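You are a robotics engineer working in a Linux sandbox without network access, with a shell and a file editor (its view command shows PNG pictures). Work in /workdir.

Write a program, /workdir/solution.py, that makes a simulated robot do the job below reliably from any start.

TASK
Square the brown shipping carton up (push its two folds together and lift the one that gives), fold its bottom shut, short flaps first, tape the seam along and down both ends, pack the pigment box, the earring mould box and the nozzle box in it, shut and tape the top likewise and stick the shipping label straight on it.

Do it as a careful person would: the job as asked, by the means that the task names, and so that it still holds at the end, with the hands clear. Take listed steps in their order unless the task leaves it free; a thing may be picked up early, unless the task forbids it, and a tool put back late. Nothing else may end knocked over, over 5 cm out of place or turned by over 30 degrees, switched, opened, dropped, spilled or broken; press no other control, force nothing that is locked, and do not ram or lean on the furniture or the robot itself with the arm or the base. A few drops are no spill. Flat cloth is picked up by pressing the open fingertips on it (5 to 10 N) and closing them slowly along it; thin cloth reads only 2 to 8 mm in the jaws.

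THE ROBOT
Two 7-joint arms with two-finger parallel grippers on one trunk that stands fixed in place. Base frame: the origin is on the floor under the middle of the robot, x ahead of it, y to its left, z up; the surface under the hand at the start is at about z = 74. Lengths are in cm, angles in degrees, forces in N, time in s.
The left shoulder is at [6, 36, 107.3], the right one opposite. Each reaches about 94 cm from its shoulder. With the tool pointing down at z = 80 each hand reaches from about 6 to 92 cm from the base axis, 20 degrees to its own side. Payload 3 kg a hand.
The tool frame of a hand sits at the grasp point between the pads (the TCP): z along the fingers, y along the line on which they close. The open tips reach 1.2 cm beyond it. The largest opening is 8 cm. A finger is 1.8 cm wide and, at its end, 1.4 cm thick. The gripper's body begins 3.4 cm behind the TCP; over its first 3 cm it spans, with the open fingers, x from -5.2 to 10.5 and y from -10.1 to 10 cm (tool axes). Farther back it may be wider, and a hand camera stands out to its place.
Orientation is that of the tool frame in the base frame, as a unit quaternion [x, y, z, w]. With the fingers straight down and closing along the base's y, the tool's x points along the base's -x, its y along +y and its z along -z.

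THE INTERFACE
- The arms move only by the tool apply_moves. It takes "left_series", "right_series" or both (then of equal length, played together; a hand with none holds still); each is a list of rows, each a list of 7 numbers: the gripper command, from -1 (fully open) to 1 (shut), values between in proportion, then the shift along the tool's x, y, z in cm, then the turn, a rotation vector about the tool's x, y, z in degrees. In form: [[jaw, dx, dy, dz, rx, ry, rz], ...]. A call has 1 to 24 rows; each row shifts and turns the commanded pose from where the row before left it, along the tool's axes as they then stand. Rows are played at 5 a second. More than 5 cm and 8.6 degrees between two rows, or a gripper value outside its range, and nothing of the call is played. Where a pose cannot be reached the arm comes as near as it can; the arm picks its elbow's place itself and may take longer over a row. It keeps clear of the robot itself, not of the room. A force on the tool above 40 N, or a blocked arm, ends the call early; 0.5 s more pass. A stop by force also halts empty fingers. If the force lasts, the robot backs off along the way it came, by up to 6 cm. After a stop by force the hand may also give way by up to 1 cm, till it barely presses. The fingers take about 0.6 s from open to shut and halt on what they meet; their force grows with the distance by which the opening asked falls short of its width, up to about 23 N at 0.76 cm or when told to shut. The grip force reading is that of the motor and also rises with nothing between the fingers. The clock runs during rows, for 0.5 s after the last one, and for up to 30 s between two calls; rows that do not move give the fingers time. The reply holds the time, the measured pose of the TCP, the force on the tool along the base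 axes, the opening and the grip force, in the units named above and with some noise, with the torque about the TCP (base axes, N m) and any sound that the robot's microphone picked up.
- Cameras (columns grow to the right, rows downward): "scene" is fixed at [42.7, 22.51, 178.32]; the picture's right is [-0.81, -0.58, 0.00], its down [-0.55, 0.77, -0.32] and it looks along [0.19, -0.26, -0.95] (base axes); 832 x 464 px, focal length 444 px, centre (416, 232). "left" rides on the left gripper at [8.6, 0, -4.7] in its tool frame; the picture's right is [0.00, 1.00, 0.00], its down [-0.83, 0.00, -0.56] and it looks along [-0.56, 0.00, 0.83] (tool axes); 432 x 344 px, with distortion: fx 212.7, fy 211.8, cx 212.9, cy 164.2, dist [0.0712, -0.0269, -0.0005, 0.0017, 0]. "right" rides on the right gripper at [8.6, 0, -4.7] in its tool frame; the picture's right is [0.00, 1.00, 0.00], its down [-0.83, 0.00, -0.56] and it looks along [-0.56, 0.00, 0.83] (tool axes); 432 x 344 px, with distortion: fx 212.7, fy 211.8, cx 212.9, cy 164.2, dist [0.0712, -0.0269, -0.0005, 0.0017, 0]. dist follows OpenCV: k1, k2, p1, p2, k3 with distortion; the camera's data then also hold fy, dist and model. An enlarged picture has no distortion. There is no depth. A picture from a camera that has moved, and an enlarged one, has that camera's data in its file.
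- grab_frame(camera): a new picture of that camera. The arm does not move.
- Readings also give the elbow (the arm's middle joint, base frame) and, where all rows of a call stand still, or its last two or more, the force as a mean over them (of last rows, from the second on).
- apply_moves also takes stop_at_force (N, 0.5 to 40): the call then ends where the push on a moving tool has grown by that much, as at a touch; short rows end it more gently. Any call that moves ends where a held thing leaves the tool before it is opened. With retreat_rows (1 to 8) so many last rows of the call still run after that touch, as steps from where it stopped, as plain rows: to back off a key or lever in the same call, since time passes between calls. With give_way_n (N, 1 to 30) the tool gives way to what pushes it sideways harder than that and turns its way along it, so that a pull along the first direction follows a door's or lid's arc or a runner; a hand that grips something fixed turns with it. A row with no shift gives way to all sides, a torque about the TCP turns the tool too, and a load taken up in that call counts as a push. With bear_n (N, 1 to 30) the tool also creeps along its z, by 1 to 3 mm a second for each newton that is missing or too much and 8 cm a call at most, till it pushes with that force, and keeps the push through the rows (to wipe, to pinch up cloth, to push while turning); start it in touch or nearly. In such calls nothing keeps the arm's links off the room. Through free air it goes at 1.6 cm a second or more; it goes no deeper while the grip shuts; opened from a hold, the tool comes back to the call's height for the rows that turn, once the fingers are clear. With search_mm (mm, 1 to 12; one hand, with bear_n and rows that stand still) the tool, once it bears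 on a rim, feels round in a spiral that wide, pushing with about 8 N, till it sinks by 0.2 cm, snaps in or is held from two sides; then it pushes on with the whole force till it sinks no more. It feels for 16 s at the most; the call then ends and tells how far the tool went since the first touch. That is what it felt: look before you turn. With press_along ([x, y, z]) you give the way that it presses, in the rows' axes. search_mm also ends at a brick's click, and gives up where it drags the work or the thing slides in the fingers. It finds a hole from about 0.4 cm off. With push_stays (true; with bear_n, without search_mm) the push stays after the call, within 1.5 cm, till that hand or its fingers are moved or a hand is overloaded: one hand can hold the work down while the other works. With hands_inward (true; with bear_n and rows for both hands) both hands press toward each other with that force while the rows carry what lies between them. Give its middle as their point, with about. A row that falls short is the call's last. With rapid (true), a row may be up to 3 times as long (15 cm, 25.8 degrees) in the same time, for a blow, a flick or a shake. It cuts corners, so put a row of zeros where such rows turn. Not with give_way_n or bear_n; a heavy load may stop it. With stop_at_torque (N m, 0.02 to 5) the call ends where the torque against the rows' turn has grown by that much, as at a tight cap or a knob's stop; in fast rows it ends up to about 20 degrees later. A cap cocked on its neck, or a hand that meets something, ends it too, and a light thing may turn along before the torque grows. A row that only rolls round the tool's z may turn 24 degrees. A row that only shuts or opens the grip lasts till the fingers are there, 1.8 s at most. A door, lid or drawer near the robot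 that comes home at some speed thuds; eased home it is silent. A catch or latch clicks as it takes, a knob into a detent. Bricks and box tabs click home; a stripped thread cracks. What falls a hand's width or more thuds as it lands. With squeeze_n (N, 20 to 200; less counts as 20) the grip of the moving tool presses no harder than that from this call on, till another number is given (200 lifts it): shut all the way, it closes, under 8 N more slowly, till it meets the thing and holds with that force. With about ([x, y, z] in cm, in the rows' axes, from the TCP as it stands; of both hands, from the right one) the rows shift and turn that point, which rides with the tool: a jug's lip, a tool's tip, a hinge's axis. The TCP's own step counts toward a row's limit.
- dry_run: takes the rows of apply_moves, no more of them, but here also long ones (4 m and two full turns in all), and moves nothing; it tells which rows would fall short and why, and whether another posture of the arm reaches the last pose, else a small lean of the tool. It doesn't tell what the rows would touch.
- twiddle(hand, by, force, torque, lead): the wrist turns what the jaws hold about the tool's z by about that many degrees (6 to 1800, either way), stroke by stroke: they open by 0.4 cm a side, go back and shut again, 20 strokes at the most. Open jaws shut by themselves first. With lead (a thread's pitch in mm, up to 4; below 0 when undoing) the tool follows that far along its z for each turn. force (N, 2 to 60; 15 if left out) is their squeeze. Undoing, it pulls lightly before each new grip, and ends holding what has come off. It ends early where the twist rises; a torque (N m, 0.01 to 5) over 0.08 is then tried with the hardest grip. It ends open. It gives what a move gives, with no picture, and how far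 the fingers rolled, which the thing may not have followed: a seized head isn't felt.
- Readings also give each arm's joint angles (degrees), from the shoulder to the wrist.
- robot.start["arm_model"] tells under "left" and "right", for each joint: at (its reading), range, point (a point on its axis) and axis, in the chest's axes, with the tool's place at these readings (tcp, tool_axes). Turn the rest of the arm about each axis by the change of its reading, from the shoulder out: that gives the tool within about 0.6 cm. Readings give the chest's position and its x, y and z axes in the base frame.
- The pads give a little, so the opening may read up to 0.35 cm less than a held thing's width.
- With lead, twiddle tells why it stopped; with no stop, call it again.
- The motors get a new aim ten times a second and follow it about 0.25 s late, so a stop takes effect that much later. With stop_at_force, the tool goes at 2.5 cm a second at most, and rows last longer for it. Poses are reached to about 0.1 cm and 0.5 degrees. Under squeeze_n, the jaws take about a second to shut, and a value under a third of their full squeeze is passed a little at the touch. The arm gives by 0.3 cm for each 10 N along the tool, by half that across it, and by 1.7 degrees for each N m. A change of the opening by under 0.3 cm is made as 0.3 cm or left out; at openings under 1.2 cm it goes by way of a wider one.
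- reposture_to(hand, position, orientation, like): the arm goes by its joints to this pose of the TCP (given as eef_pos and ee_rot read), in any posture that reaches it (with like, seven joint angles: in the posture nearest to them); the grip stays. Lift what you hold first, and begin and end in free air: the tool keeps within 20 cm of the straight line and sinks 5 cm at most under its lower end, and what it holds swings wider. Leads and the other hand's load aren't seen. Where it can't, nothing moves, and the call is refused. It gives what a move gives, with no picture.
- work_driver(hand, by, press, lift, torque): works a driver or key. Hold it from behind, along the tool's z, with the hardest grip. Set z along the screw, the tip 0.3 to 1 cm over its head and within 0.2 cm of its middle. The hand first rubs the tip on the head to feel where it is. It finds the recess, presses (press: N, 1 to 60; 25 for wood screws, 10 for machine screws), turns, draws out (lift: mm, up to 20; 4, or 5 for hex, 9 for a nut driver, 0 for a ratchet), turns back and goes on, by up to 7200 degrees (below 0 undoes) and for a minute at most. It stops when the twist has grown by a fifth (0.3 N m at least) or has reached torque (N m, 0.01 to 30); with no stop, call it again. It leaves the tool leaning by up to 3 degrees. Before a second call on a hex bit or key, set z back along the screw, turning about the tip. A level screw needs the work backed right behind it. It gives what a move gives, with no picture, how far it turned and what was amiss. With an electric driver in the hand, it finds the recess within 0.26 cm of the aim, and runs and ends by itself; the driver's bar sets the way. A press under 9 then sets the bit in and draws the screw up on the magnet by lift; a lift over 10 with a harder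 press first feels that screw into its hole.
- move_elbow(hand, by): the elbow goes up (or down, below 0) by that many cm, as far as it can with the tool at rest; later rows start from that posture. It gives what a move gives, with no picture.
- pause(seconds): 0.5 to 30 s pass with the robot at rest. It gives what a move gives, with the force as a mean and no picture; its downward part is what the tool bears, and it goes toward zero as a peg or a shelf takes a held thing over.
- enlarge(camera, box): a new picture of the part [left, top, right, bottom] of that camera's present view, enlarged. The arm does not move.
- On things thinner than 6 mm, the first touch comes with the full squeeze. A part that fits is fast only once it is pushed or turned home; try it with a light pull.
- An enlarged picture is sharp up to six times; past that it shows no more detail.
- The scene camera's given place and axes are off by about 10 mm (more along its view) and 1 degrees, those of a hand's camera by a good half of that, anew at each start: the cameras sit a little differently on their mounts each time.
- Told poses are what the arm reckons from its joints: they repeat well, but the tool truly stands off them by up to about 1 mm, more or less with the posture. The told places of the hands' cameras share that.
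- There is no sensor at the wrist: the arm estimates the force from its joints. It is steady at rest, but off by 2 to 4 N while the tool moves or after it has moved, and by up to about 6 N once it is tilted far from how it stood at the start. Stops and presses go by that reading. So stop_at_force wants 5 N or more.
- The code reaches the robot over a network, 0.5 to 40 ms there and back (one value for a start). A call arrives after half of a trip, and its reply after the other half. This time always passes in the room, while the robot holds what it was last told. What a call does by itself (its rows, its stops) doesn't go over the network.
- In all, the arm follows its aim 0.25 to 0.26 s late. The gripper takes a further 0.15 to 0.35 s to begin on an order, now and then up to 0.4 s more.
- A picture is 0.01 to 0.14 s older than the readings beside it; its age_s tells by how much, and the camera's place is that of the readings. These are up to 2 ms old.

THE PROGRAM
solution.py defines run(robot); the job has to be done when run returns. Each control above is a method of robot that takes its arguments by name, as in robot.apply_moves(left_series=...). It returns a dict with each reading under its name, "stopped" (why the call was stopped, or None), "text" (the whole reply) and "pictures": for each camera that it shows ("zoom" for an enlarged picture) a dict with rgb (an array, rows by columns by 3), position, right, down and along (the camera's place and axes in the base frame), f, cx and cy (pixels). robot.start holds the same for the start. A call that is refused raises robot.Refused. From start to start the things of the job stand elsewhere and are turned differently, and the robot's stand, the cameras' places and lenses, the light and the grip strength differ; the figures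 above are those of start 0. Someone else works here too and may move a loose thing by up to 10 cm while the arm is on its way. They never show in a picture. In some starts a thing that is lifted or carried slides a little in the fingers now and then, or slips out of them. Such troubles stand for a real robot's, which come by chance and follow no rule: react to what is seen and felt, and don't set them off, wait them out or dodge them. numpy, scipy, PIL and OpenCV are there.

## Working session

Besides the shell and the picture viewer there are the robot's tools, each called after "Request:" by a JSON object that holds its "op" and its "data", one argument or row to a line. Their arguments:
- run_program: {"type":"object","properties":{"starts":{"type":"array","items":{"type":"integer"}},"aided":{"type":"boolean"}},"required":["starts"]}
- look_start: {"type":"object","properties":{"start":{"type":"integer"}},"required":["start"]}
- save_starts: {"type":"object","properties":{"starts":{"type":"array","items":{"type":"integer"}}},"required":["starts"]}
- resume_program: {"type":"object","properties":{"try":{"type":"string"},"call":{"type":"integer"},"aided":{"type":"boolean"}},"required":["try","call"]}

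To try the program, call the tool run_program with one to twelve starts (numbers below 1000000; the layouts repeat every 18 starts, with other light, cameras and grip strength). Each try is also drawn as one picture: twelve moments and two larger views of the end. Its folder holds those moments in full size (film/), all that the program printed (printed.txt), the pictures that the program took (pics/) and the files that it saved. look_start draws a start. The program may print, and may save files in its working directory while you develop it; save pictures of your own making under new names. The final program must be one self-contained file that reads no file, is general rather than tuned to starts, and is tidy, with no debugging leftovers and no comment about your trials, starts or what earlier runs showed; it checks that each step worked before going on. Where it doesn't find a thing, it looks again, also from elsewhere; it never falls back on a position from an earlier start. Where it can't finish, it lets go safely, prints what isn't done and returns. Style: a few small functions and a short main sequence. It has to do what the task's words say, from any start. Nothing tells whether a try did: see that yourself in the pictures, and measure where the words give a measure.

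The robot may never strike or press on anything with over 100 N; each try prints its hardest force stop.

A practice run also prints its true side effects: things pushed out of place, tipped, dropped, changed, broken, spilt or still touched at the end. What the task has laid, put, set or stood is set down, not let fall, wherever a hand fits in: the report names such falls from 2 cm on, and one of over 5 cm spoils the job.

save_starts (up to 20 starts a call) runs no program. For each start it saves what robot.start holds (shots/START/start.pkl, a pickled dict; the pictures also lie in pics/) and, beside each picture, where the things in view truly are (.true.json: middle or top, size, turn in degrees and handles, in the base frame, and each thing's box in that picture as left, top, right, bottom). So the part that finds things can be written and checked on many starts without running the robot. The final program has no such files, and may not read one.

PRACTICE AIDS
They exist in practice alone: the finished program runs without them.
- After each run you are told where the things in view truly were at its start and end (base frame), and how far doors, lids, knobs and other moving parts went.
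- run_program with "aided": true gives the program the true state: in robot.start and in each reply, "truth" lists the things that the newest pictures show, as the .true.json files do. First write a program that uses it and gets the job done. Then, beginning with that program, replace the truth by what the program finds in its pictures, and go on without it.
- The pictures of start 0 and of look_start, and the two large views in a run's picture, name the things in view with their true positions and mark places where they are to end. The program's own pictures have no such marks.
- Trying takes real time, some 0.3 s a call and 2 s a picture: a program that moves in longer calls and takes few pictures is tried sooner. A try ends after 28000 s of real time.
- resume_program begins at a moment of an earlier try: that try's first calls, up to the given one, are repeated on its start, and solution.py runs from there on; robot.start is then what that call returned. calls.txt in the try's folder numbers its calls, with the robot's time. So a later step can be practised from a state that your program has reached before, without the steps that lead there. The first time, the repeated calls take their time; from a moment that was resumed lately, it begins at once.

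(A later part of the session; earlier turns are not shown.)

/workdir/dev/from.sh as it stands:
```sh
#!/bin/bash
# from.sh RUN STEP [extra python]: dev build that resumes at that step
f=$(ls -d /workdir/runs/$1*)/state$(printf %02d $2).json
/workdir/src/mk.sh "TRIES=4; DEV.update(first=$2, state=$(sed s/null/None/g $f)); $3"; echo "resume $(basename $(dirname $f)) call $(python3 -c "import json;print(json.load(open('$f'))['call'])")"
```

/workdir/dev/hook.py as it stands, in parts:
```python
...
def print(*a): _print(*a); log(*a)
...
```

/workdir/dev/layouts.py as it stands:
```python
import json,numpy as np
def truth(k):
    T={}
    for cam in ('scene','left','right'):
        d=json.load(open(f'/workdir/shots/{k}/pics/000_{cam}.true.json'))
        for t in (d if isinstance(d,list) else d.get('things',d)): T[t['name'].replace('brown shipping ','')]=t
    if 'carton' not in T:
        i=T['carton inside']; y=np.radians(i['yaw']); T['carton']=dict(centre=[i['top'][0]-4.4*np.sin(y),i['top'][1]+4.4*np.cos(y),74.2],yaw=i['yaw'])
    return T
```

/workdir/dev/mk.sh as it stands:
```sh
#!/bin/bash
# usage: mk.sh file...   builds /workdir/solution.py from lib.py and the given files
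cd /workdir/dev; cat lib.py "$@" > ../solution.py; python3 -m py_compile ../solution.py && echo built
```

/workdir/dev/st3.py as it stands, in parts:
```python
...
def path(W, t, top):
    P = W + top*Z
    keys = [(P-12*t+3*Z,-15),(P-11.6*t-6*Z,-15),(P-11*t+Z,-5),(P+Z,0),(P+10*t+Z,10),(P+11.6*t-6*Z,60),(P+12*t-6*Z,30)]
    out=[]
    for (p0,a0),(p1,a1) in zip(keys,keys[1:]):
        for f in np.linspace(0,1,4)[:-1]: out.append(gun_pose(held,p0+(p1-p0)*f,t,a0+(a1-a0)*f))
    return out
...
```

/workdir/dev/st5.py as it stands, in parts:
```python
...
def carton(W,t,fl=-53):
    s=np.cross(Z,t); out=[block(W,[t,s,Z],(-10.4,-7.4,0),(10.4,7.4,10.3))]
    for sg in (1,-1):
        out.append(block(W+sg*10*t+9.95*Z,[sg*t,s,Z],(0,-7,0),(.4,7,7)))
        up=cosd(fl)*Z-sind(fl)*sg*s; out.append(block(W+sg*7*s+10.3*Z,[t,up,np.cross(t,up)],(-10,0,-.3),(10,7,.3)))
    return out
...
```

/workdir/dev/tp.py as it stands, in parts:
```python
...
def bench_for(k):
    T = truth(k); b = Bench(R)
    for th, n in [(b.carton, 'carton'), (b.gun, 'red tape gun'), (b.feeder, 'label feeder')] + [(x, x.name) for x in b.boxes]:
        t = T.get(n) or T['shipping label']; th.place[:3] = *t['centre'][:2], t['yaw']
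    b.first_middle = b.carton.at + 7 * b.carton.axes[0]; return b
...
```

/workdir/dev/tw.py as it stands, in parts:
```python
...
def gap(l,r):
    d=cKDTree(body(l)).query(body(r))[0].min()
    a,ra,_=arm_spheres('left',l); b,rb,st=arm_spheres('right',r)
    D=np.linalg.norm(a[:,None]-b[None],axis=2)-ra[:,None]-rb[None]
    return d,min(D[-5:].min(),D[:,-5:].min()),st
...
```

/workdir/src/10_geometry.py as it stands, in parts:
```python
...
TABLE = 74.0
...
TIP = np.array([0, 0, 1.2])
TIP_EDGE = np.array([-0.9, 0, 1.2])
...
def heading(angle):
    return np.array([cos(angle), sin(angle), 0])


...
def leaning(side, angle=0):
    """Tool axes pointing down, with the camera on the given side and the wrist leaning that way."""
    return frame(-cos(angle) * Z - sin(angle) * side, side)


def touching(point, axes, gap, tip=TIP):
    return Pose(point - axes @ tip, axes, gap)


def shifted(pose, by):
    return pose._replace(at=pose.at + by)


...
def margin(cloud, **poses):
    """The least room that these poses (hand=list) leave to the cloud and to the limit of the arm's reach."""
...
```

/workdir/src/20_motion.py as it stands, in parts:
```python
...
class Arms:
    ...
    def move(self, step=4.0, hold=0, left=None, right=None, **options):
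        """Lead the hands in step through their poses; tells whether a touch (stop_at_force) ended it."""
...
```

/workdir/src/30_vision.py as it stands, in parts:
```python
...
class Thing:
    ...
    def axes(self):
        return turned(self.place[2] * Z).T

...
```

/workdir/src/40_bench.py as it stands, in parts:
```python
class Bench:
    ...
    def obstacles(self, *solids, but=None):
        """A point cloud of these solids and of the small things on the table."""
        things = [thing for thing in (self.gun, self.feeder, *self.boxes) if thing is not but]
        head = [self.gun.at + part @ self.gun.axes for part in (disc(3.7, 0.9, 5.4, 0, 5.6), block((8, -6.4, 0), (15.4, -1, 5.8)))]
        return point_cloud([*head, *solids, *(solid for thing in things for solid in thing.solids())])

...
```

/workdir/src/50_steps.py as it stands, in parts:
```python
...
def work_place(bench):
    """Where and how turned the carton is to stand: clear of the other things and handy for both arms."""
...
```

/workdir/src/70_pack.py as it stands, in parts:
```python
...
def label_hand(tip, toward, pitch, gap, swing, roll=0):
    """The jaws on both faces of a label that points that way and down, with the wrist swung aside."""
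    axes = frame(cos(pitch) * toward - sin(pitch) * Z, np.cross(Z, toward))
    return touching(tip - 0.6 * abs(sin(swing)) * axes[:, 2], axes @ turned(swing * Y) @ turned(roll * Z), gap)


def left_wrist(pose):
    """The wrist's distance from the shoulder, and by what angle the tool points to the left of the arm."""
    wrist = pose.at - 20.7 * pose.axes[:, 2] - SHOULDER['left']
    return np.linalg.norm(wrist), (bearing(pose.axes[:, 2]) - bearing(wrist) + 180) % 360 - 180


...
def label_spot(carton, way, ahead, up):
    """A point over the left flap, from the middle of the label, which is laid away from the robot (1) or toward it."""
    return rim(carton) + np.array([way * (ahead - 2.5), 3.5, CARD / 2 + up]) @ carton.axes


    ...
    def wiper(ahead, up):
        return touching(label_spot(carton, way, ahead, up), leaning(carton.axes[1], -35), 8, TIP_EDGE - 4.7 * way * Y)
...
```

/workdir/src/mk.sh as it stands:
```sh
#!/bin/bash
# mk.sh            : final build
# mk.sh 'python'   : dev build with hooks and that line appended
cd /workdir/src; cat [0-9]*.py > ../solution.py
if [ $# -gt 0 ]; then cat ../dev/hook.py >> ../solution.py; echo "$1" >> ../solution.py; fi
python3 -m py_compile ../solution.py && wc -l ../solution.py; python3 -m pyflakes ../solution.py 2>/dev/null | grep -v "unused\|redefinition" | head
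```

```bash
cd /workdir && cat > dev/tw2.py <<'EOF'
import sys; sys.path.insert(0,'/workdir/dev'); sys.path.insert(0,'/workdir')
exec(open('/workdir/dev/tw.py').read().split('for place in')[0])
from tp import bench_for, truth
for k in range(18):
    b=bench_for(k); b.boxes=[]; W=work_place(b); carton=b.carton; carton.parts=carton_on_bottom; carton.place=np.array([*W,90,90,90,90,90])
    t=truth(k)['shipping label']; c=np.array([*t['centre'][:2],TABLE]); toward=heading(t['yaw']); 
    if toward@(c-[0,0,TABLE])<0: toward=-toward
    cloud=b.obstacles(but=b.feeder); out=[]
    for way,swing in [(1,-15),(1,0),(1,-30),(1,15),(1,30),(-1,55)]:
        taking=label_hand(c-3.4*toward+7.5*Z,toward,50,3,swing); laying=label_hand(label_spot(carton,way,-3,2),way*carton.axes[0],50,0,swing)
        d,a=left_wrist(taking); room=min(d-32,(abs(a)-35)/5,margin(cloud,left=[taking,laying])-1)
        l=label_hand(label_spot(carton,way,-3.2,1.7),way*carton.axes[0],50,0,swing,0 if a>0 else 180)
        ax=leaning(heading(W[2]-90+55*way),28); r=touching(label_spot(carton,way,4,-.2),ax,8,TIP+.9*X-4.7*way*Y*np.sign(ax[:,1]@carton.axes[0]))
        g=gap(l,r); out.append('%5.1f (%3.1f %4.1f %3.0f)'%(room,g[0],g[1],left_wrist(laying)[1]))
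    print('%2d'%k,np.round(W).astype(int),' '.join(out),np.sign(ax[:,1]@carton.axes[0]))
EOF
python3 dev/tw2.py
```

```text
 0 [ 59 -17  21]   2.4 (2.8  5.3  57)   0.8 (3.0  3.5  81)  -1.9 (2.2  6.4  35)  -0.5 (1.9  4.0 104)  -1.5 (0.8  3.2 123)  -3.1 (1.1 11.8 -68) -1.0
 1 [ 45 -22  34]   1.8 (2.8  5.4  85)   0.8 (3.0  5.0 106)   3.0 (2.2  6.2  66)   0.4 (1.9  4.9 127)  -2.0 (0.8  4.5 145)   0.8 (1.1 12.4 -41) -1.0
 2 [ 59 -16  21]   2.5 (2.8  5.3  56)   2.3 (3.0  3.4  80)   2.7 (2.2  6.4  35)   0.8 (1.9  3.9 103)  -0.7 (0.8  3.1 122)  -3.0 (1.1 11.8 -68) -1.0
 3 [ 61 -20  15]  -0.8 (2.8  5.3  49)  -1.2 (3.0  3.2  73)   0.2 (2.2  6.4  27)  -1.3 (1.9  3.4  97)  -1.7 (0.8  3.8 116)  -8.5 (1.1 11.8 -72) -1.0
 4 [ 59 -16  21]  -0.9 (2.8  5.2  57)  -0.5 (3.0  3.3  80)  -1.1 (2.2  6.4  35)   0.6 (1.9  3.8 104)  -1.6 (0.8  3.1 122)  -8.2 (1.1 11.8 -68) -1.0
 5 [ 60 -17  20]   0.6 (2.8  5.2  54)  -0.4 (3.0  3.1  78)   1.4 (2.2  6.4  32)  -1.2 (1.9  3.4 101)  -2.9 (0.8  3.3 120) -10.0 (1.1 11.8 -70) -1.0
 6 [ 63 -25   8]   2.2 (2.8  5.3  42)   1.3 (3.0  3.0  67)   3.5 (2.2  6.5  19)  -3.3 (1.9  2.9  91)  -8.4 (0.8  4.1 110) -15.5 (1.1 11.7 -77) -1.0
 7 [ 59 -15  22]  12.9 (2.8  5.2  57)   8.1 (3.0  3.2  81)  16.4 (2.2  6.4  35)   3.0 (1.9  3.7 104)  -2.0 (0.8  2.8 123)  -4.4 (1.1 11.8 -68) -1.0
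 8 [ 59 -20  18]  11.4 (2.8  5.4  54)   6.5 (3.0  3.7  78)  14.1 (2.2  6.4  32)   1.1 (1.9  4.2 101)  -4.0 (0.8  4.2 120)  -2.3 (1.1 11.8 -69) -1.0
 9 [ 59 -16  21]   1.8 (2.8  5.2  56)   2.0 (3.0  3.3  80)   1.7 (2.2  6.4  35)   2.2 (1.9  3.8 103)   1.7 (0.8  3.1 122)   0.6 (1.1 11.8 -68) -1.0
10 [ 59 -22  16]  -1.3 (2.8  5.5  52)  -1.2 (3.0  4.1  77)  -0.7 (2.2  6.4  30)  -1.3 (1.9  4.5 100)  -1.7 (0.8  4.6 119)  -3.1 (1.1 11.8 -70) -1.0
11 [ 59 -16  21]   2.1 (2.8  5.2  56)   0.8 (3.0  3.2  80)  -0.7 (2.2  6.4  34)  -0.5 (1.9  3.7 103)  -1.5 (0.8  3.0 122)  -2.0 (1.1 11.8 -68) -1.0
12 [ 57 -16  23]   2.3 (2.8  5.4  60)   0.9 (3.0  3.9  84)   2.5 (2.2  6.3  39)  -0.5 (1.9  4.5 107)  -1.6 (0.8  3.0 125)  -3.2 (1.1 11.9 -65) -1.0
13 [ 59 -19  18]  -1.3 (2.8  5.3  54)  -1.2 (3.0  3.6  78)  -1.7 (2.2  6.4  32)  -1.3 (1.9  4.1 101)  -1.7 (0.8  4.0 120)  -3.1 (1.1 11.8 -69) -1.0
14 [ 59 -26  12]  11.7 (2.8  5.5  49)   7.3 (3.0  4.5  74)   8.2 (2.2  6.4  27)   2.3 (1.9  4.6  97)  -3.3 (0.8  4.8 117)  -5.2 (1.1 11.8 -71) -1.0
15 [ 58 -16  23]   3.6 (2.8  5.3  59)   3.8 (3.0  3.6  82)   3.7 (2.2  6.4  37)   4.0 (1.9  4.2 105)   2.0 (0.8  2.9 124)   2.5 (1.1 11.8 -66) -1.0
16 [ 57 -23  18]   9.5 (2.8  5.5  57)   4.4 (3.0  4.8  81)  13.6 (2.2  6.3  35)  -0.9 (1.9  4.6 104)  -5.8 (0.8  4.9 123)  -1.4 (1.1 11.9 -66) -1.0
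17 [ 52 -16  31]   0.9 (2.8  5.4  74)   0.9 (3.0  4.9  96)   0.8 (2.2  6.3  53)   1.0 (1.9  4.4 118)   0.9 (0.8  3.1 136)  -0.4 (1.1 12.0 -54) -1.0
```

```bash
cd /workdir && python3 - <<'EOF'
import sys; sys.path.insert(0,'dev'); from ed import sub
sub('70','[(1, 0), (1, 15), (1, -15), (1, -30), (1, 30), (-1, 55)]','[(1, 0), (1, -15), (1, 15), (1, -30), (1, 30), (-1, 55)]')
sub('70','lets go, and wipes it down."""','lets go, and dabs it down."""')
sub('70','''    def wiper(ahead, up):
        return touching(label_spot(carton, way, ahead, up), leaning(carton.axes[1], -35), 8, TIP_EDGE - 4.7 * way * Y)
''','''    def presser(ahead, up, back=0):
        axes = leaning(heading(carton.place[2] - 90 + 55 * way), 28)
        return touching(label_spot(carton, way, ahead, up), axes, 8, TIP + [0.9, 4.7 * way, back])
''')
sub('70','''    arms.move(right=[shifted(wiper(3.5, 10), -8 * carton.axes[1]), wiper(3.5, 2)])
    arms.move(0.5, 2, right=wiper(3.5, -0.6))
''','''    arms.move(right=[shifted(presser(4, 0, 12), -10 * carton.axes[1]), presser(4, 0, 6), presser(4, 0, 2)])
    arms.move(0.5, 2, right=presser(4, -0.6))
''')
sub('70','''    arms.move(1, right=[wiper(-4.2, -0.6), wiper(-4.2, 2)])
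''','''    arms.move(0.6, right=[presser(ahead, up) for ahead in np.linspace(4, -4, 7) for up in (0.8, -0.5, -0.5, 0.8)])
''')
sub('90','''        except (Trouble, bench.robot.Refused) as trouble:
            print('While''','''        except Exception as trouble:
            print('While''')
sub('90','''        except (Trouble, bench.robot.Refused) as trouble:
            print(f'Trying''','''        except Exception as trouble:
            print(f'Trying''')
EOF
dev/from.sh 074 21
```

```text
1278 ../solution.py
resume 074_start4 call 509
```

Request:
{"op": "resume_program", "data": {
  "try": "074_start4",
  "call": 509,
  "aided": true
}}

```text
start 4: the program ran to its end; ended at 985 s after 40 calls; force stops 0; side effects: po pigments was dropped, not set down; pigment box was let fall 26 cm into its place; earring mould box was let fall 2 cm into its place; picture: runs/077_start4/film.png
truly, at the start (base frame, cm): brown shipping carton middle [58.5, -15.3, 74.2], turned -77.0 degrees; pigment box middle [83.0, -12.2, 75.7], turned 79.0 degrees; brown shipping carton inside top [54.2, -16.3, 81.3], turned -77.0 degrees; earring mould box middle [85.4, -32.0, 75.5], turned -9.0 degrees; nozzle box middle [79.3, -2.0, 75.4], turned -169.0 degrees; shipping label middle [66.6, 38.1, 81.5], turned -64.0 degrees; brown shipping carton back bottom flap middle [53.1, -30.8, 75.1], turned to 0.0 degrees (shut 90.0, open 0.0); brown shipping carton back wall middle [61.6, -29.0, 75.1], turned to 178.0 degrees (shut 90.0, open 0.0); brown shipping carton back top flap middle [70.0, -27.1, 75.1], turned to 0.0 degrees (shut 90.0, open 0.0); brown shipping carton front bottom flap middle [50.1, -17.2, 74.2], turned to 0.0 degrees (shut 90.0,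 open 0.0); brown shipping carton left bottom flap middle [49.8, -14.2, 74.8], turned to 0.0 degrees (shut 90.0, open 0.0); brown shipping carton left wall middle [57.9, -12.4, 74.8], turned to 2.0 degrees (shut 90.0, open 0.0); red tape gun middle [68.0, 17.7, 76.9], turned -4.0 degrees; brown shipping carton front top flap middle [67.0, -13.4, 74.2], turned to 0.0 degrees (shut 90.0, open 0.0); brown shipping carton left top flap middle [65.9, -10.6, 74.8], turned to 0.0 degrees (shut 90.0, open 0.0); label feeder middle [69.8, 39.6, 77.7], turned -64.0 degrees
truly, at the end (base frame, cm): brown shipping carton middle [57.4, -11.5, 79.2], turned 14.0 degrees; shipping label middle [56.1, -15.6, 84.5], turned -77.0 degrees
truly, parts that move: brown shipping carton back bottom flap turns from 90 (shut) to 0 (open) degrees: 0 at the start, 0 to 0 on the way, 0 at the end; brown shipping carton back wall turns from 90 (shut) to 0 (open) degrees: 178 at the start, 91 to 178 on the way, 91 at the end; brown shipping carton back top flap turns from 90 (shut) to 0 (open) degrees: 0 at the start, 0 to 90.3 on the way, 90.2 at the end; brown shipping carton front bottom flap turns from 90 (shut) to 0 (open) degrees: 0 at the start, 0 to 0 on the way, 0 at the end; brown shipping carton left bottom flap turns from 90 (shut) to 0 (open) degrees: 0 at the start, 0 to 0 on the way, 0 at the end; brown shipping carton left wall turns from 90 (shut) to 0 (open) degrees: 2 at the start, 2 to 89 on the way, 89 at the end; brown shipping carton front top flap turns from 90 (shut) to 0 (open) degrees: 0 at the start, 0 to 90.3 on the way, 90.3 at the end; brown shipping carton left top flap turns from 90 (shut) to 0 (open) degrees: 0 at the start, 0 to 90 on the way, 89.9 at the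 end
FINISHED 545
```

```bash
cd /workdir; cat runs/077_start4/log.txt; ls -t runs/077_start4/pics | head -8
```

```text
== 21 stick the label on call 509 t 908
  L1 label f q0.86 [ 71  40 -65] err  
  L2 label q0.95 [67 38 25] err [ 0.41 -0.07 -0.67] 
  L3 label q0.66 [67 38 25] err [ 0.12  0.13 -0.96] 
   . 517 grip:225 l[3 0 9]
   . 522 travel:237 l[2 1 6]
  L4 carton q0.98 [ 60 -19  14  90  82  89  83  89] err [ 0.15 -0.07 -0.4 ] 
   . 526 stick_label:1119 l[0 0 5]
   . 527 stick_label:1120 l[4 1 3]
   . 529 stick_label:1122 r[ 2  0 11]
   . 530 grip:225 r[ 1 -1 11]
   . 531 stick_label:1124 r[ 1 -1 11]
   . 532 stick_label:1125 r[ 2 -1 10]
   . 534 stick_label:1126 l[3 1 3]
  L5 carton q0.93 [ 59 -19  13  91  82  90  82  89] err [ 0.11 -0.12 -0.77] 
  L6 label q1.00 [ 56 -16  12] err [ 0.05 -0.13 -1.02] 
FINISHED 545
568_scene.json
568_scene.png
569_scene.json
569_scene.png
570_scene.json
570_scene.png
573_left.json
573_left.png
```

View /workdir/runs/077_start4/L006.jpg

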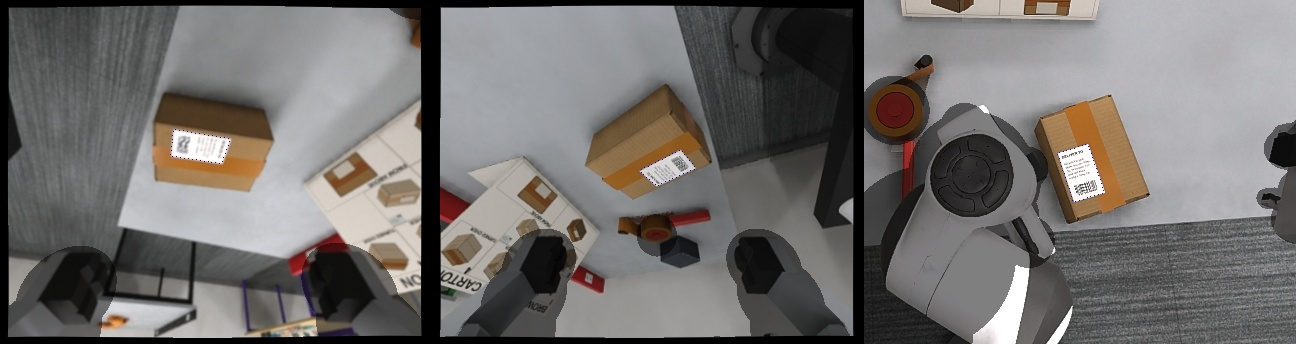

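```bash
cd /workdir && src/mk.sh "TRIES=4"
```

```text
1278 ../solution.py
```

Request:
{"op": "run_program", "data": {
  "starts": [0,2,7],
  "aided": true
}}

```text
start 0: the program ran to its end; ended at 170 s after 112 calls; force stops 0; side effects: none; picture: runs/078_start0/film.png
truly, at the start (base frame, cm): brown shipping carton middle [59.3, -1.7, 74.2], turned -77.0 degrees; pigment box middle [82.2, -18.5, 75.7], turned 136.0 degrees; brown shipping carton inside top [55.0, -2.7, 81.3], turned -77.0 degrees; earring mould box middle [79.6, -34.5, 75.5], turned -104.0 degrees; nozzle box middle [77.2, 0.9, 75.4], turned -175.0 degrees; shipping label middle [67.2, 40.7, 81.5], turned -118.0 degrees; brown shipping carton back bottom flap middle [54.0, -17.3, 75.1], turned to 0.0 degrees (shut 90.0, open 0.0); brown shipping carton back wall middle [62.4, -15.4, 75.1], turned to 178.0 degrees (shut 90.0, open 0.0); brown shipping carton back top flap middle [70.8, -13.5, 75.1], turned to 0.0 degrees (shut 90.0, open 0.0); red tape gun middle [63.8, 21.2, 76.9], turned 4.0 degrees; brown shipping carton front bottom flap middle [50.9, -3.6, 74.2], turned to 0.0 degrees (shut 90.0, open 0.0); brown shipping carton left bottom flap middle [50.6, -0.6, 74.8], turned to 0.0 degrees (shut 90.0, open 0.0); brown shipping carton left wall middle [58.7, 1.2, 74.8], turned to 2.0 degrees (shut 90.0, open 0.0); brown shipping carton left top flap middle [66.7, 3.0, 74.8], turned to 0.0 degrees (shut 90.0, open 0.0); brown shipping carton front top flap middle [67.8, 0.2, 74.2], turned to 0.0 degrees (shut 90.0, open 0.0); label feeder middle [70.3, 39.0, 77.7], turned -118.0 degrees
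truly, at the end (base frame, cm): pigment box middle [82.2, -18.5, 75.7], turned 136.0 degrees; brown shipping carton inside top [55.0, -2.7, 81.3], turned -77.0 degrees; earring mould box middle [79.6, -34.5, 75.5], turned -104.0 degrees; nozzle box middle [77.2, 0.9, 75.4], turned -175.0 degrees; shipping label middle [67.2, 40.7, 81.5], turned -118.0 degrees
truly, parts that move: brown shipping carton back bottom flap turns from 90 (shut) to 0 (open) degrees: 0 at the start, 0 to 0 on the way, 0 at the end; brown shipping carton back wall turns from 90 (shut) to 0 (open) degrees: 178 at the start, 178 to 178 on the way, 178 at the end; brown shipping carton back top flap turns from 90 (shut) to 0 (open) degrees: 0 at the start, 0 to 0 on the way, 0 at the end; brown shipping carton front bottom flap turns from 90 (shut) to 0 (open) degrees: 0 at the start, 0 to 0 on the way, 0 at the end; brown shipping carton left bottom flap turns from 90 (shut) to 0 (open) degrees: 0 at the start, 0 to 0 on the way, 0 at the end; brown shipping carton left wall turns from 90 (shut) to 0 (open) degrees: 2 at the start, 2 to 2 on the way, 2 at the end; brown shipping carton left top flap turns from 90 (shut) to 0 (open) degrees: 0 at the start, 0 to 0 on the way, 0 at the end; brown shipping carton front top flap turns from 90 (shut) to 0 (open) degrees: 0 at the start, 0 to 0 on the way, 0 at the end
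Trying to find the things: the views of the flat carton disagree
Trying to find the things: the views of the flat carton disagree
Trying to find the things: the views of the flat carton disagree
Trying to find the things: the views of the flat carton disagree
FAILED find the things

start 2: the program ran to its end; ended at 578 s after 316 calls; force stops 0; side effects: none; picture: runs/078_start2/film.png
truly, at the start (base frame, cm): brown shipping carton middle [53.4, -7.5, 74.2], turned -101.0 degrees; pigment box middle [73.8, -23.8, 75.7], turned 79.0 degrees; brown shipping carton inside top [49.0, -6.6, 81.3], turned -101.0 degrees; earring mould box middle [62.1, -42.8, 75.5], turned 155.0 degrees; nozzle box middle [72.6, -8.6, 75.4], turned 115.0 degrees; shipping label middle [57.3, 35.4, 81.5], turned -102.0 degrees; red tape gun middle [60.6, 17.7, 76.9], turned -5.0 degrees; label feeder middle [60.8, 34.7, 77.7], turned -102.0 degrees; brown shipping carton left bottom flap middle [45.9, -2.9, 74.8], turned to 0.0 degrees (shut 90.0, open 0.0); brown shipping carton left wall middle [54.0, -4.5, 74.8], turned to 2.0 degrees (shut 90.0, open 0.0); brown shipping carton back wall middle [50.6, -21.2, 75.1], turned to 178.0 degrees (shut 90.0, open 0.0); brown shipping carton front bottom flap middle [44.9, -5.7, 74.2], turned to 0.0 degrees (shut 90.0, open 0.0); brown shipping carton back top flap middle [59.0, -22.9, 75.1], turned to 0.0 degrees (shut 90.0, open 0.0); brown shipping carton left top flap middle [62.0, -6.1, 74.8], turned to 0.0 degrees (shut 90.0, open 0.0); brown shipping carton back bottom flap middle [42.1, -19.5, 75.1], turned to 0.0 degrees (shut 90.0, open 0.0); brown shipping carton front top flap middle [61.8, -9.2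, 74.2], turned to 0.0 degrees (shut 90.0, open 0.0)
truly, at the end (base frame, cm): brown shipping carton middle [57.5, -9.1, 86.1], turned 179.0 degrees; pigment box middle [73.8, -23.8, 75.7], turned 79.0 degrees; brown shipping carton inside top [57.4, -16.3, 90.6], turned 179.0 degrees; earring mould box middle [62.1, -42.8, 75.5], turned 155.0 degrees; nozzle box middle [72.6, -8.6, 75.4], turned 115.0 degrees; shipping label middle [57.3, 35.4, 81.5], turned -102.0 degrees; brown shipping carton back bottom flap middle [57.2, -20.8, 93.6], turned to 48.8 degrees (shut 90.0, open 0.0); brown shipping carton right bottom flap middle [50.7, -16.2, 91.0], turned to 86.6 degrees (shut 90.0, open 0.0); brown shipping carton back wall middle [57.2, -23.5, 86.1], turned to 90.1 degrees (shut 90.0, open 0.0)
truly, parts that move: brown shipping carton left bottom flap turns from 90 (shut) to 0 (open) degrees: 0 at the start, -0.1 to 108.7 on the way, 86.7 at the end; brown shipping carton left wall turns from 90 (shut) to 0 (open) degrees: 2 at the start, 2 to 135 on the way, 89.9 at the end; brown shipping carton back wall turns from 90 (shut) to 0 (open) degrees: 178 at the start, 45 to 178 on the way, 90.1 at the end; brown shipping carton front bottom flap turns from 90 (shut) to 0 (open) degrees: 0 at the start, -95.9 to 90.3 on the way, 49.4 at the end; brown shipping carton back top flap turns from 90 (shut) to 0 (open) degrees: 0 at the start, -5 to 2.4 on the way, 0.9 at the end; brown shipping carton left top flap turns from 90 (shut) to 0 (open) degrees: 0 at the start, 0 to 0 on the way, -0 at the end; brown shipping carton back bottom flap turns from 90 (shut) to 0 (open) degrees: 0 at the start, -97.1 to 90.3 on the way, 48.8 at the end; brown shipping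 carton front top flap turns from 90 (shut) to 0 (open) degrees: 0 at the start, -0.8 to 2.9 on the way, 1.2 at the end
Trying to fold the long bottom flaps: the long flaps sprang back
Trying to fold the long bottom flaps: the carton was out of sight
Trying to tape the bottom: a hand could not get where it had to
Trying to tape the bottom: a hand could not get where it had to
Trying to tape the bottom: a hand could not get where it had to
Trying to tape the bottom: a hand could not get where it had to
FAILED tape the bottom

start 7: the program ran to its end; ended at 166 s after 112 calls; force stops 0; side effects: none; picture: runs/078_start7/film.png
truly, at the start (base frame, cm): brown shipping carton middle [57.5, -6.6, 74.2], turned -101.0 degrees; pigment box middle [75.8, -23.2, 75.7], turned -108.0 degrees; brown shipping carton inside top [53.1, -5.8, 81.3], turned -101.0 degrees; earring mould box middle [78.5, 4.5, 75.5], turned 92.0 degrees; nozzle box middle [71.0, 7.0, 75.4], turned 94.0 degrees; shipping label middle [53.4, 37.3, 81.5], turned -53.0 degrees; brown shipping carton back bottom flap middle [46.4, -18.7, 75.1], turned to 0.0 degrees (shut 90.0, open 0.0); red tape gun middle [60.4, 18.7, 76.9], turned 1.0 degrees; brown shipping carton back wall middle [54.8, -20.4, 75.1], turned to 178.0 degrees (shut 90.0, open 0.0); brown shipping carton back top flap middle [63.3, -22.0, 75.1], turned to 0.0 degrees (shut 90.0, open 0.0); label feeder middle [56.2, 39.5, 77.7], turned -53.0 degrees; brown shipping carton front bottom flap middle [49.0, -5.0, 74.2], turned to 0.0 degrees (shut 90.0, open 0.0); brown shipping carton left bottom flap middle [50.0, -2.1, 74.8], turned to 0.0 degrees (shut 90.0, open 0.0); brown shipping carton left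 wall middle [58.1, -3.7, 74.8], turned to 2.0 degrees (shut 90.0, open 0.0); brown shipping carton front top flap middle [66.0, -8.3, 74.2], turned to 0.0 degrees (shut 90.0, open 0.0); brown shipping carton left top flap middle [66.2, -5.3, 74.8], turned to 0.0 degrees (shut 90.0, open 0.0)
truly, at the end (base frame, cm): pigment box middle [75.8, -23.2, 75.7], turned -108.0 degrees; brown shipping carton inside top [53.1, -5.8, 81.3], turned -101.0 degrees; earring mould box middle [78.5, 4.5, 75.5], turned 92.0 degrees; nozzle box middle [71.0, 7.0, 75.4], turned 94.0 degrees; shipping label middle [53.4, 37.3, 81.5], turned -53.0 degrees; label feeder middle [56.2, 39.5, 77.7], turned -53.0 degrees
truly, parts that move: brown shipping carton back bottom flap turns from 90 (shut) to 0 (open) degrees: 0 at the start, 0 to 0 on the way, 0 at the end; brown shipping carton back wall turns from 90 (shut) to 0 (open) degrees: 178 at the start, 178 to 178 on the way, 178 at the end; brown shipping carton back top flap turns from 90 (shut) to 0 (open) degrees: 0 at the start, 0 to 0 on the way, 0 at the end; brown shipping carton front bottom flap turns from 90 (shut) to 0 (open) degrees: 0 at the start, 0 to 0 on the way, 0 at the end; brown shipping carton left bottom flap turns from 90 (shut) to 0 (open) degrees: 0 at the start, 0 to 0 on the way, 0 at the end; brown shipping carton left wall turns from 90 (shut) to 0 (open) degrees: 2 at the start, 2 to 2 on the way, 2 at the end; brown shipping carton front top flap turns from 90 (shut) to 0 (open) degrees: 0 at the start, 0 to 0 on the way, 0 at the end; brown shipping carton left top flap turns from 90 (shut) to 0 (open) degrees: 0 at the start, 0 to 0 on the way, 0 at the end
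Trying to find the things: the views of the flat carton disagree
Trying to find the things: the views of the flat carton disagree
Trying to find the things: the views of the flat carton disagree
Trying to find the things: the views of the flat carton disagree
FAILED find the things
```

```bash
cd /workdir; head -12 runs/078_start0/log.txt; head -8 runs/078_start7/log.txt; cat runs/078_start2/log.txt; ls runs/078_start0/pics | head -30
```

```text
== 0 find the things call 0 t 0
  L1 tape gu q1.00 [61 23  5] err [-2.41  1.34  0.52] 
  L2 carton q1.00 [ 57   0 -77   3] err [-2.45  1.33 -0.29] BW=178
Trying to find the things: the views of the flat carton disagree
  L3 tape gu q1.00 [61 23  5] err [-2.4   1.34  0.52] 
  L4 carton q1.00 [ 57   0 -77   3] err [-2.45  1.33 -0.28] BW=178
Trying to find the things: the views of the flat carton disagree
  L5 tape gu q1.00 [61 23  5] err [-2.4   1.35  0.56] 
  L6 carton q1.00 [ 57   0 -77   3] err [-2.45  1.33 -0.28] BW=178
Trying to find the things: the views of the flat carton disagree
  L7 tape gu q1.00 [61 23  5] err [-2.4   1.34  0.55] 
  L8 carton q1.00 [ 57   0 -77   3] err [-2.45  1.33 -0.28] BW=178
== 0 find the things call 0 t 0
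  L1 tape gu q0.95 [58 19  1] err [-2.74  0.77 -0.22] 
  L2 carton q0.88 [  55   -6 -101   -7] err [-2.5   0.92 -0.04] BW=178
Trying to find the things: the views of the flat carton disagree
  L3 tape gu q0.95 [58 19  1] err [-2.73  0.77 -0.24] 
  L4 carton q0.88 [  55   -6 -101   -7] err [-2.49  0.92 -0.06] BW=178
Trying to find the things: the views of the flat carton disagree
  L5 tape gu q0.95 [58 19  1] err [-2.74  0.77 -0.23] 
== 0 find the things call 0 t 0
  L1 tape gu q1.00 [61 18 -4] err [0.88 0.19 1.19] 
  L2 carton q1.00 [  54   -7 -101    4] err [ 0.99  0.01 -0.32] BW=178
  L3 tape gu q1.00 [61 18 -4] err [0.11 0.17 0.76] 
  L4 label f q0.82 [61 35 78] err [ 0.46 -0.11  0.27] 
  L5 pigment q0.89 [ 74 -24  79] err [ 0.33 -0.22  0.31] 
  L6 earring q0.88 [ 62 -43 -25] err [ 0.27 -0.35 -0.04] 
  L7 nozzle  q0.97 [ 73  -9 -62] err [ 0.41 -0.01  3.42] 
== 1 square the carton up call 34 t 44
  L8 carton q0.89 [  53   -8 -102    4] err [ 0.07 -0.09 -0.71] BW=178
   . 40 square_up:643 l[ 2 14  0] r[ -6 -14   1]
   . 41 square_up:644 l[ 2 12  1] r[ -4 -11   2]
   . 42 square_up:645 l[1 2 4] r[-5 -5  5]
   . 43 square_up:645 r[-3 -3  9]
   . 44 square_up:646 r[-3  0  9]
   . 45 square_up:647 r[-2 -2  5]
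   . 46 square_up:648 r[-4 -3 10]
  L9 carton q0.72 [  51  -20 -102   92] err [ 0.02 -0.32 -0.67] 
== 2 stand it up call 55 t 92
   . 56 reposture:243 l[ 6 -2  3]
   . 57 reposture:243 l[ 5 -2  1] r[-3  3  3]
   . 58 face_each_other:667 l[ 7 -2  2]
  L10 carton q0.66 [  51  -19 -101   91] err [ 0.    0.14 -0.01] 
   . 62 flip:677 l[ 6 -2  2] r[-3  2  2]
   . 63 flip:678 l[8 9 5] r[-5 -9  1]
   . 64 flip:679 l[6 8 2] r[-5 -9  1]
   . 65 flip:679 l[6 8 3] r[-4 -6  2]
   . 66 flip:680 l[6 8 8] r[-4 -7  5]
   . 67 flip:681 l[ 7 -1  2] r[-4  3  2]
   . 68 flip:682 l[7 0 2] r[-4  3  1]
   . 69 travel:237 l[ 7 -1  2] r[-4  3  3] left hand out of reach, approached as far as the arm can: row 3 (row 3: joint 7 at its end (1 is at the shoulder); short by 0.4 cm and 6.0 degrees) right hand out of reach, approached as far as the arm can: row 3 (row 3: joint 7 at its end (1 is at the shoulder); short by 0.3 cm and 3.0 degrees)
   . 70 reposture:243 r[-4  3  2]
  L11 carton q0.65 [ 57 -15  90  92   1  -6  -3   3] err [ 0.32 -0.22 -0.33] 
== 3 turn it lengthwise call 74 t 129
  L12 carton q0.66 [ 57 -14  90  90   2  -7  -1   1] err [0.04 0.01 0.14] 
  L13 carton q0.70 [ 58 -14  26  89   4  -1  -5  -1] err [ 0.19 -0.39 -0.07] 
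== 4 open the long bottom flaps out call 89 t 149
  L14 carton q0.66 [ 58 -14  26  90  -4  -2  -1   0] err [ 0.06 -0.04  0.05] 
   . 95 spread_long_flaps:766 l[ 1 -1  6] r[-2  1  6]
  L15 carton q0.74 [ 58 -14  25  89 -49  -1 -51  -2] err [ 0.08 -0.1  -0.51] BBF=-53 FBF=-54
== 5 fold the far bottom flap call 104 t 169
  L16 carton q0.67 [ 57 -15  27  87 -48  -1 -54  -1] err [-0.06 -0.39  1.36] BBF=-53 FBF=-54
   . 110 fold_short_flap:788 r[-1  0  5]
  L17 carton q0.72 [ 58 -14  26  90 -49  65 -52  -2] err [ 0.23  0.04 -0.04] BBF=-53 FBF=-54 LBF=63
== 6 fold the near bottom flap call 120 t 196
  L18 carton q0.70 [ 58 -14  26  90 -47  65 -53   0] err [ 0.31 -0.15  0.23] BBF=-53 FBF=-54 LBF=63
   . 126 fold_short_flap:788 r[-2 -1  6]
  L19 carton q0.77 [ 58 -14  26  89 -49  66 -51  60] err [ 0.14  0.03 -0.27] BBF=-53 FBF=-54 LBF=63 RBF=63
== 7 fold the long bottom flaps call 136 t 224
  L20 carton q0.63 [ 58 -14  27  88 -51  64 -47  61] err [0.04 0.21 0.73] BBF=-53 FBF=-54 LBF=63 RBF=63
   . 143 fold_long_flaps:822 r[-2  1  5]
   . 144 push:813 l[2 4 2]
   . 145 fold_long_flaps:824 l[ 3 -1  3]
   . 147 fold_long_flaps:826 l[2 7 3] r[ 1 -6  6]
   . 148 push:813 l[ 1 14  3] r[  6 -14  29]
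  L21 carton q0.63 [ 58 -16   4  89 -32  69 -51  89] err [ 0.15 -0.47  0.22] BBF=-40 FBF=6 LBF=63 RBF=63
Trying to fold the long bottom flaps: the long flaps sprang back
  L22 carton q0.69 [ 58 -16   5  88 -31  69 -48  93] err [ 0.18 -0.56  0.57] BBF=-40 FBF=6 LBF=63 RBF=63
  L23 carton q0.50 [ 58 -16   5  88 -31  69 -48  93] err [ 0.18 -0.56  0.57] BBF=-40 FBF=6 LBF=63 RBF=63
  L24 carton q0.75 [ 58 -16   4  90 -35  70 -28  92] err [ 0.15 -0.32 -0.22] BBF=-40 FBF=6 LBF=63 RBF=63
Trying to fold the long bottom flaps: the carton was out of sight
  L25 carton q0.69 [ 58 -16   5  88 -31  69 -24  93] err [ 0.17 -0.54  0.7 ] BBF=-40 FBF=6 LBF=63 RBF=63
  L26 carton q0.60 [ 58 -16   4  90 -35  63   7  90] err [ 0.11  0.12 -0.24] BBF=-40 FBF=6 LBF=63 RBF=63
   . 189 fold_long_flaps:822 r[-4  0  6]
   . 190 push:813 l[2 5 3] r[-1 -4  6]
   . 191 fold_long_flaps:824 l[3 1 6]
   . 192 push:813 l[-2  1 15]
   . 193 fold_long_flaps:826 l[-1  0 16]
   . 194 push:813 l[-1  3 14] r[-4 -4 15]
  L27 carton q0.76 [ 57 -16  -1  90  48  68  48  76] err [ 0.12 -0.04 -0.34] BBF=49 FBF=49 LBF=87 RBF=87
== 8 tape the bottom call 203 t 339
  L28 tape gu q0.99 [61 18 -4] err [0.12 0.16 0.76] 
  L29 tape gu q0.71 [61 18 -4] err [0.5  0.17 0.99] 
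   . 216 measure_grip:885  left hand out of reach, approached as far as the arm can: row 16 (row 16: the arm is stretched; short by 1.0 cm and 2.0 degrees)
   . 219 reposture:243 r[-2  3 -3]
Trying to tape the bottom: a hand could not get where it had to
  L30 carton q0.73 [ 57 -16  -1  90  48  69  48  76] err [ 0.12 -0.05 -0.35] BBF=49 FBF=49 LBF=87 RBF=87
  L31 tape gu q1.00 [61 18 -4] err [0.1  0.14 0.14] 
  L32 tape gu q0.74 [61 18 -4] err [ 0.43  0.11 -0.07] 
   . 243 rise:232 r[-1 -1 -5]
   . 245 measure_grip:885  left hand out of reach, approached as far as the arm can: row 16 (row 16: the arm is stretched; short by 1.2 cm and 2.0 degrees)
   . 247 travel:237 r[-4  2 -3]
   . 248 reposture:243 r[-4  2 -4]
Trying to tape the bottom: a hand could not get where it had to
  L33 carton q0.75 [ 57 -16  -1  90  48  69  49  76] err [ 0.1  -0.04 -0.37] BBF=49 FBF=49 LBF=87 RBF=87
  L34 tape gu q1.00 [61 18 -4] err [0.12 0.16 0.36] 
  L35 tape gu q0.74 [61 18 -3] err [0.44 0.21 0.78] 
   . 272 rise:232 r[-2 -1 -5]
   . 274 measure_grip:885  left hand out of reach, approached as far as the arm can: row 16 (row 16: the arm is stretched; short by 1.1 cm and 2.0 degrees)
   . 276 travel:237 r[-4  2 -4]
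   . 277 reposture:243 r[-3  3 -3]
Trying to tape the bottom: a hand could not get where it had to
  L36 carton q0.73 [ 57 -16  -1  90  48  68  49  76] err [ 0.11 -0.04 -0.33] BBF=49 FBF=49 LBF=87 RBF=87
  L37 tape gu q1.00 [61 18 -4] err [0.08 0.13 0.35] 
  L38 tape gu q0.75 [61 18 -4] err [0.41 0.1  0.32] 
   . 303 measure_grip:885  left hand out of reach, approached as far as the arm can: row 16 (row 16: the arm is stretched; short by 1.1 cm and 2.0 degrees)
   . 305 travel:237 r[-4  3 -2]
   . 306 reposture:243 r[-4  2 -2]
Trying to tape the bottom: a hand could not get where it had to
FAILED tape the bottom
000_left.json
000_left.png
000_right.json
000_right.png
000_scene.json
000_scene.png
006_scene.json
006_scene.png
007_scene.json
007_scene.png
009_left.json
009_left.png
013_left.json
013_left.png
017_left.json
017_left.png
024_right.json
024_right.png
027_right.json
027_right.png
031_right.json
031_right.png
036_scene.json
036_scene.png
038_scene.json
038_scene.png
039_scene.json
039_scene.png
041_left.json
041_left.png
```

```bash
cd /workdir && cat runs/078_start0/pics/009_left.json; head -40 runs/078_start0/calls.txt; cat dev/tv3.py | head -40
```

```text
{"position": [61.7, 11.97, 105.41], "right": [0.9868, -0.1618, 0.001], "down": [-0.137, -0.8328, 0.5364], "along": [-0.086, -0.5295, -0.844], "f": 212.7, "cx": 212.9, "cy": 164.2, "fy": 211.8, "dist": [0.0712, -0.0269, -0.0005, 0.0017, 0], "model": "radial", "age_s": 0.052}1 1.1 s apply_moves
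2 4.1 s apply_moves
3 5.5 s reposture_to
4 6.7 s reposture_to
5 6.7 s grab_frame
6 7.3 s grab_frame
7 11.8 s apply_moves
8 11.8 s grab_frame
9 12.8 s apply_moves
10 15.5 s apply_moves
11 15.5 s grab_frame
12 16.5 s apply_moves
13 19.6 s apply_moves
14 19.6 s grab_frame
15 20.6 s apply_moves
16 24.9 s apply_moves
17 26.4 s reposture_to
18 30.3 s apply_moves
19 30.3 s grab_frame
20 31.3 s apply_moves
21 34.2 s apply_moves
22 34.2 s grab_frame
23 35.3 s apply_moves
24 38.0 s apply_moves
25 38.0 s grab_frame
26 39.0 s apply_moves
27 42.3 s apply_moves
28 43.6 s reposture_to
29 44.3 s grab_frame
30 46.4 s apply_moves
31 46.4 s grab_frame
32 46.9 s grab_frame
33 51.5 s apply_moves
34 51.5 s grab_frame
35 52.7 s apply_moves
36 55.4 s apply_moves
37 55.4 s grab_frame
38 56.4 s apply_moves
39 59.4 s apply_moves
40 59.4 s grab_frame
from tv2 import *
ims = []
for s in (19, 24, 33, 43):
    V = pickle.load(open(f'/workdir/runs/065_start{s}/views.pkl', 'rb')); T = {t['name']: t for e in V for t in e[3]}
    sc = mkview(V[0]); things = make(); c = things['carton']
    c.place[:3] = 55, 0, -90; c.place, score = search(c, [sc], c.place, 55, range(-90, 90, 10))
    views = {h: [mkview(e) for e in V if e[0] == h] for h in HANDS}
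    c.place = fit(views['left'] + views['right'], 'card', lambda p, v: [v.project(x) for x in c.solids(p)], c.place, [3, 3, 10, .1])[0]
    print(s, 'uncal', err(c, T)); t0 = time.time()
    def shapes(values, view):
        error = values[3:9] if view in views['left'] else values[9:]
        return [view.project(solid, error) for solid in c.solids([*values[:3], *c.place[3:]])]
    values, q = fit(views['left'] + views['right'], 'card', shapes, np.r_[c.place[:3], np.zeros(12)], [3, 3, 5] + [1] * 12)
    c.place[:3] = values[:3]; print('  cal', err(c, T), 'q %.2f' % q, values[3:9], values[9:], '%.1f s' % (time.time() - t0))
    for h, e in zip(HANDS, (values[3:9], values[9:])):
        for v in views[h]: v.error = e
    for k, th in things.items():
        if th.name in T: th.place[:3] = *T[th.name]['centre'][:2], T[th.name]['yaw']
    if s in (19, 33): ims += [draw(v, things.values(), 1) for h in HANDS for v in views[h]]
    for k, th in things.items():
        if th.name not in T: continue
        out = []
        for v in views['left'] + views['right']:
            p0 = th.place.copy(); p, q = fit([v], th.colour, lambda p, v: [v.project(x) for x in th.solids(p)], p0, [3, 3, 10] + [.1] * (len(p0) - 3))
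            if q > .45: out.append('%.2f %.2f %.1f q%.1f' % (*(p - p0)[:3], q))
        print('    ', k, ' | '.join(out))
save('/tmp/a.png', ims, 3)
```

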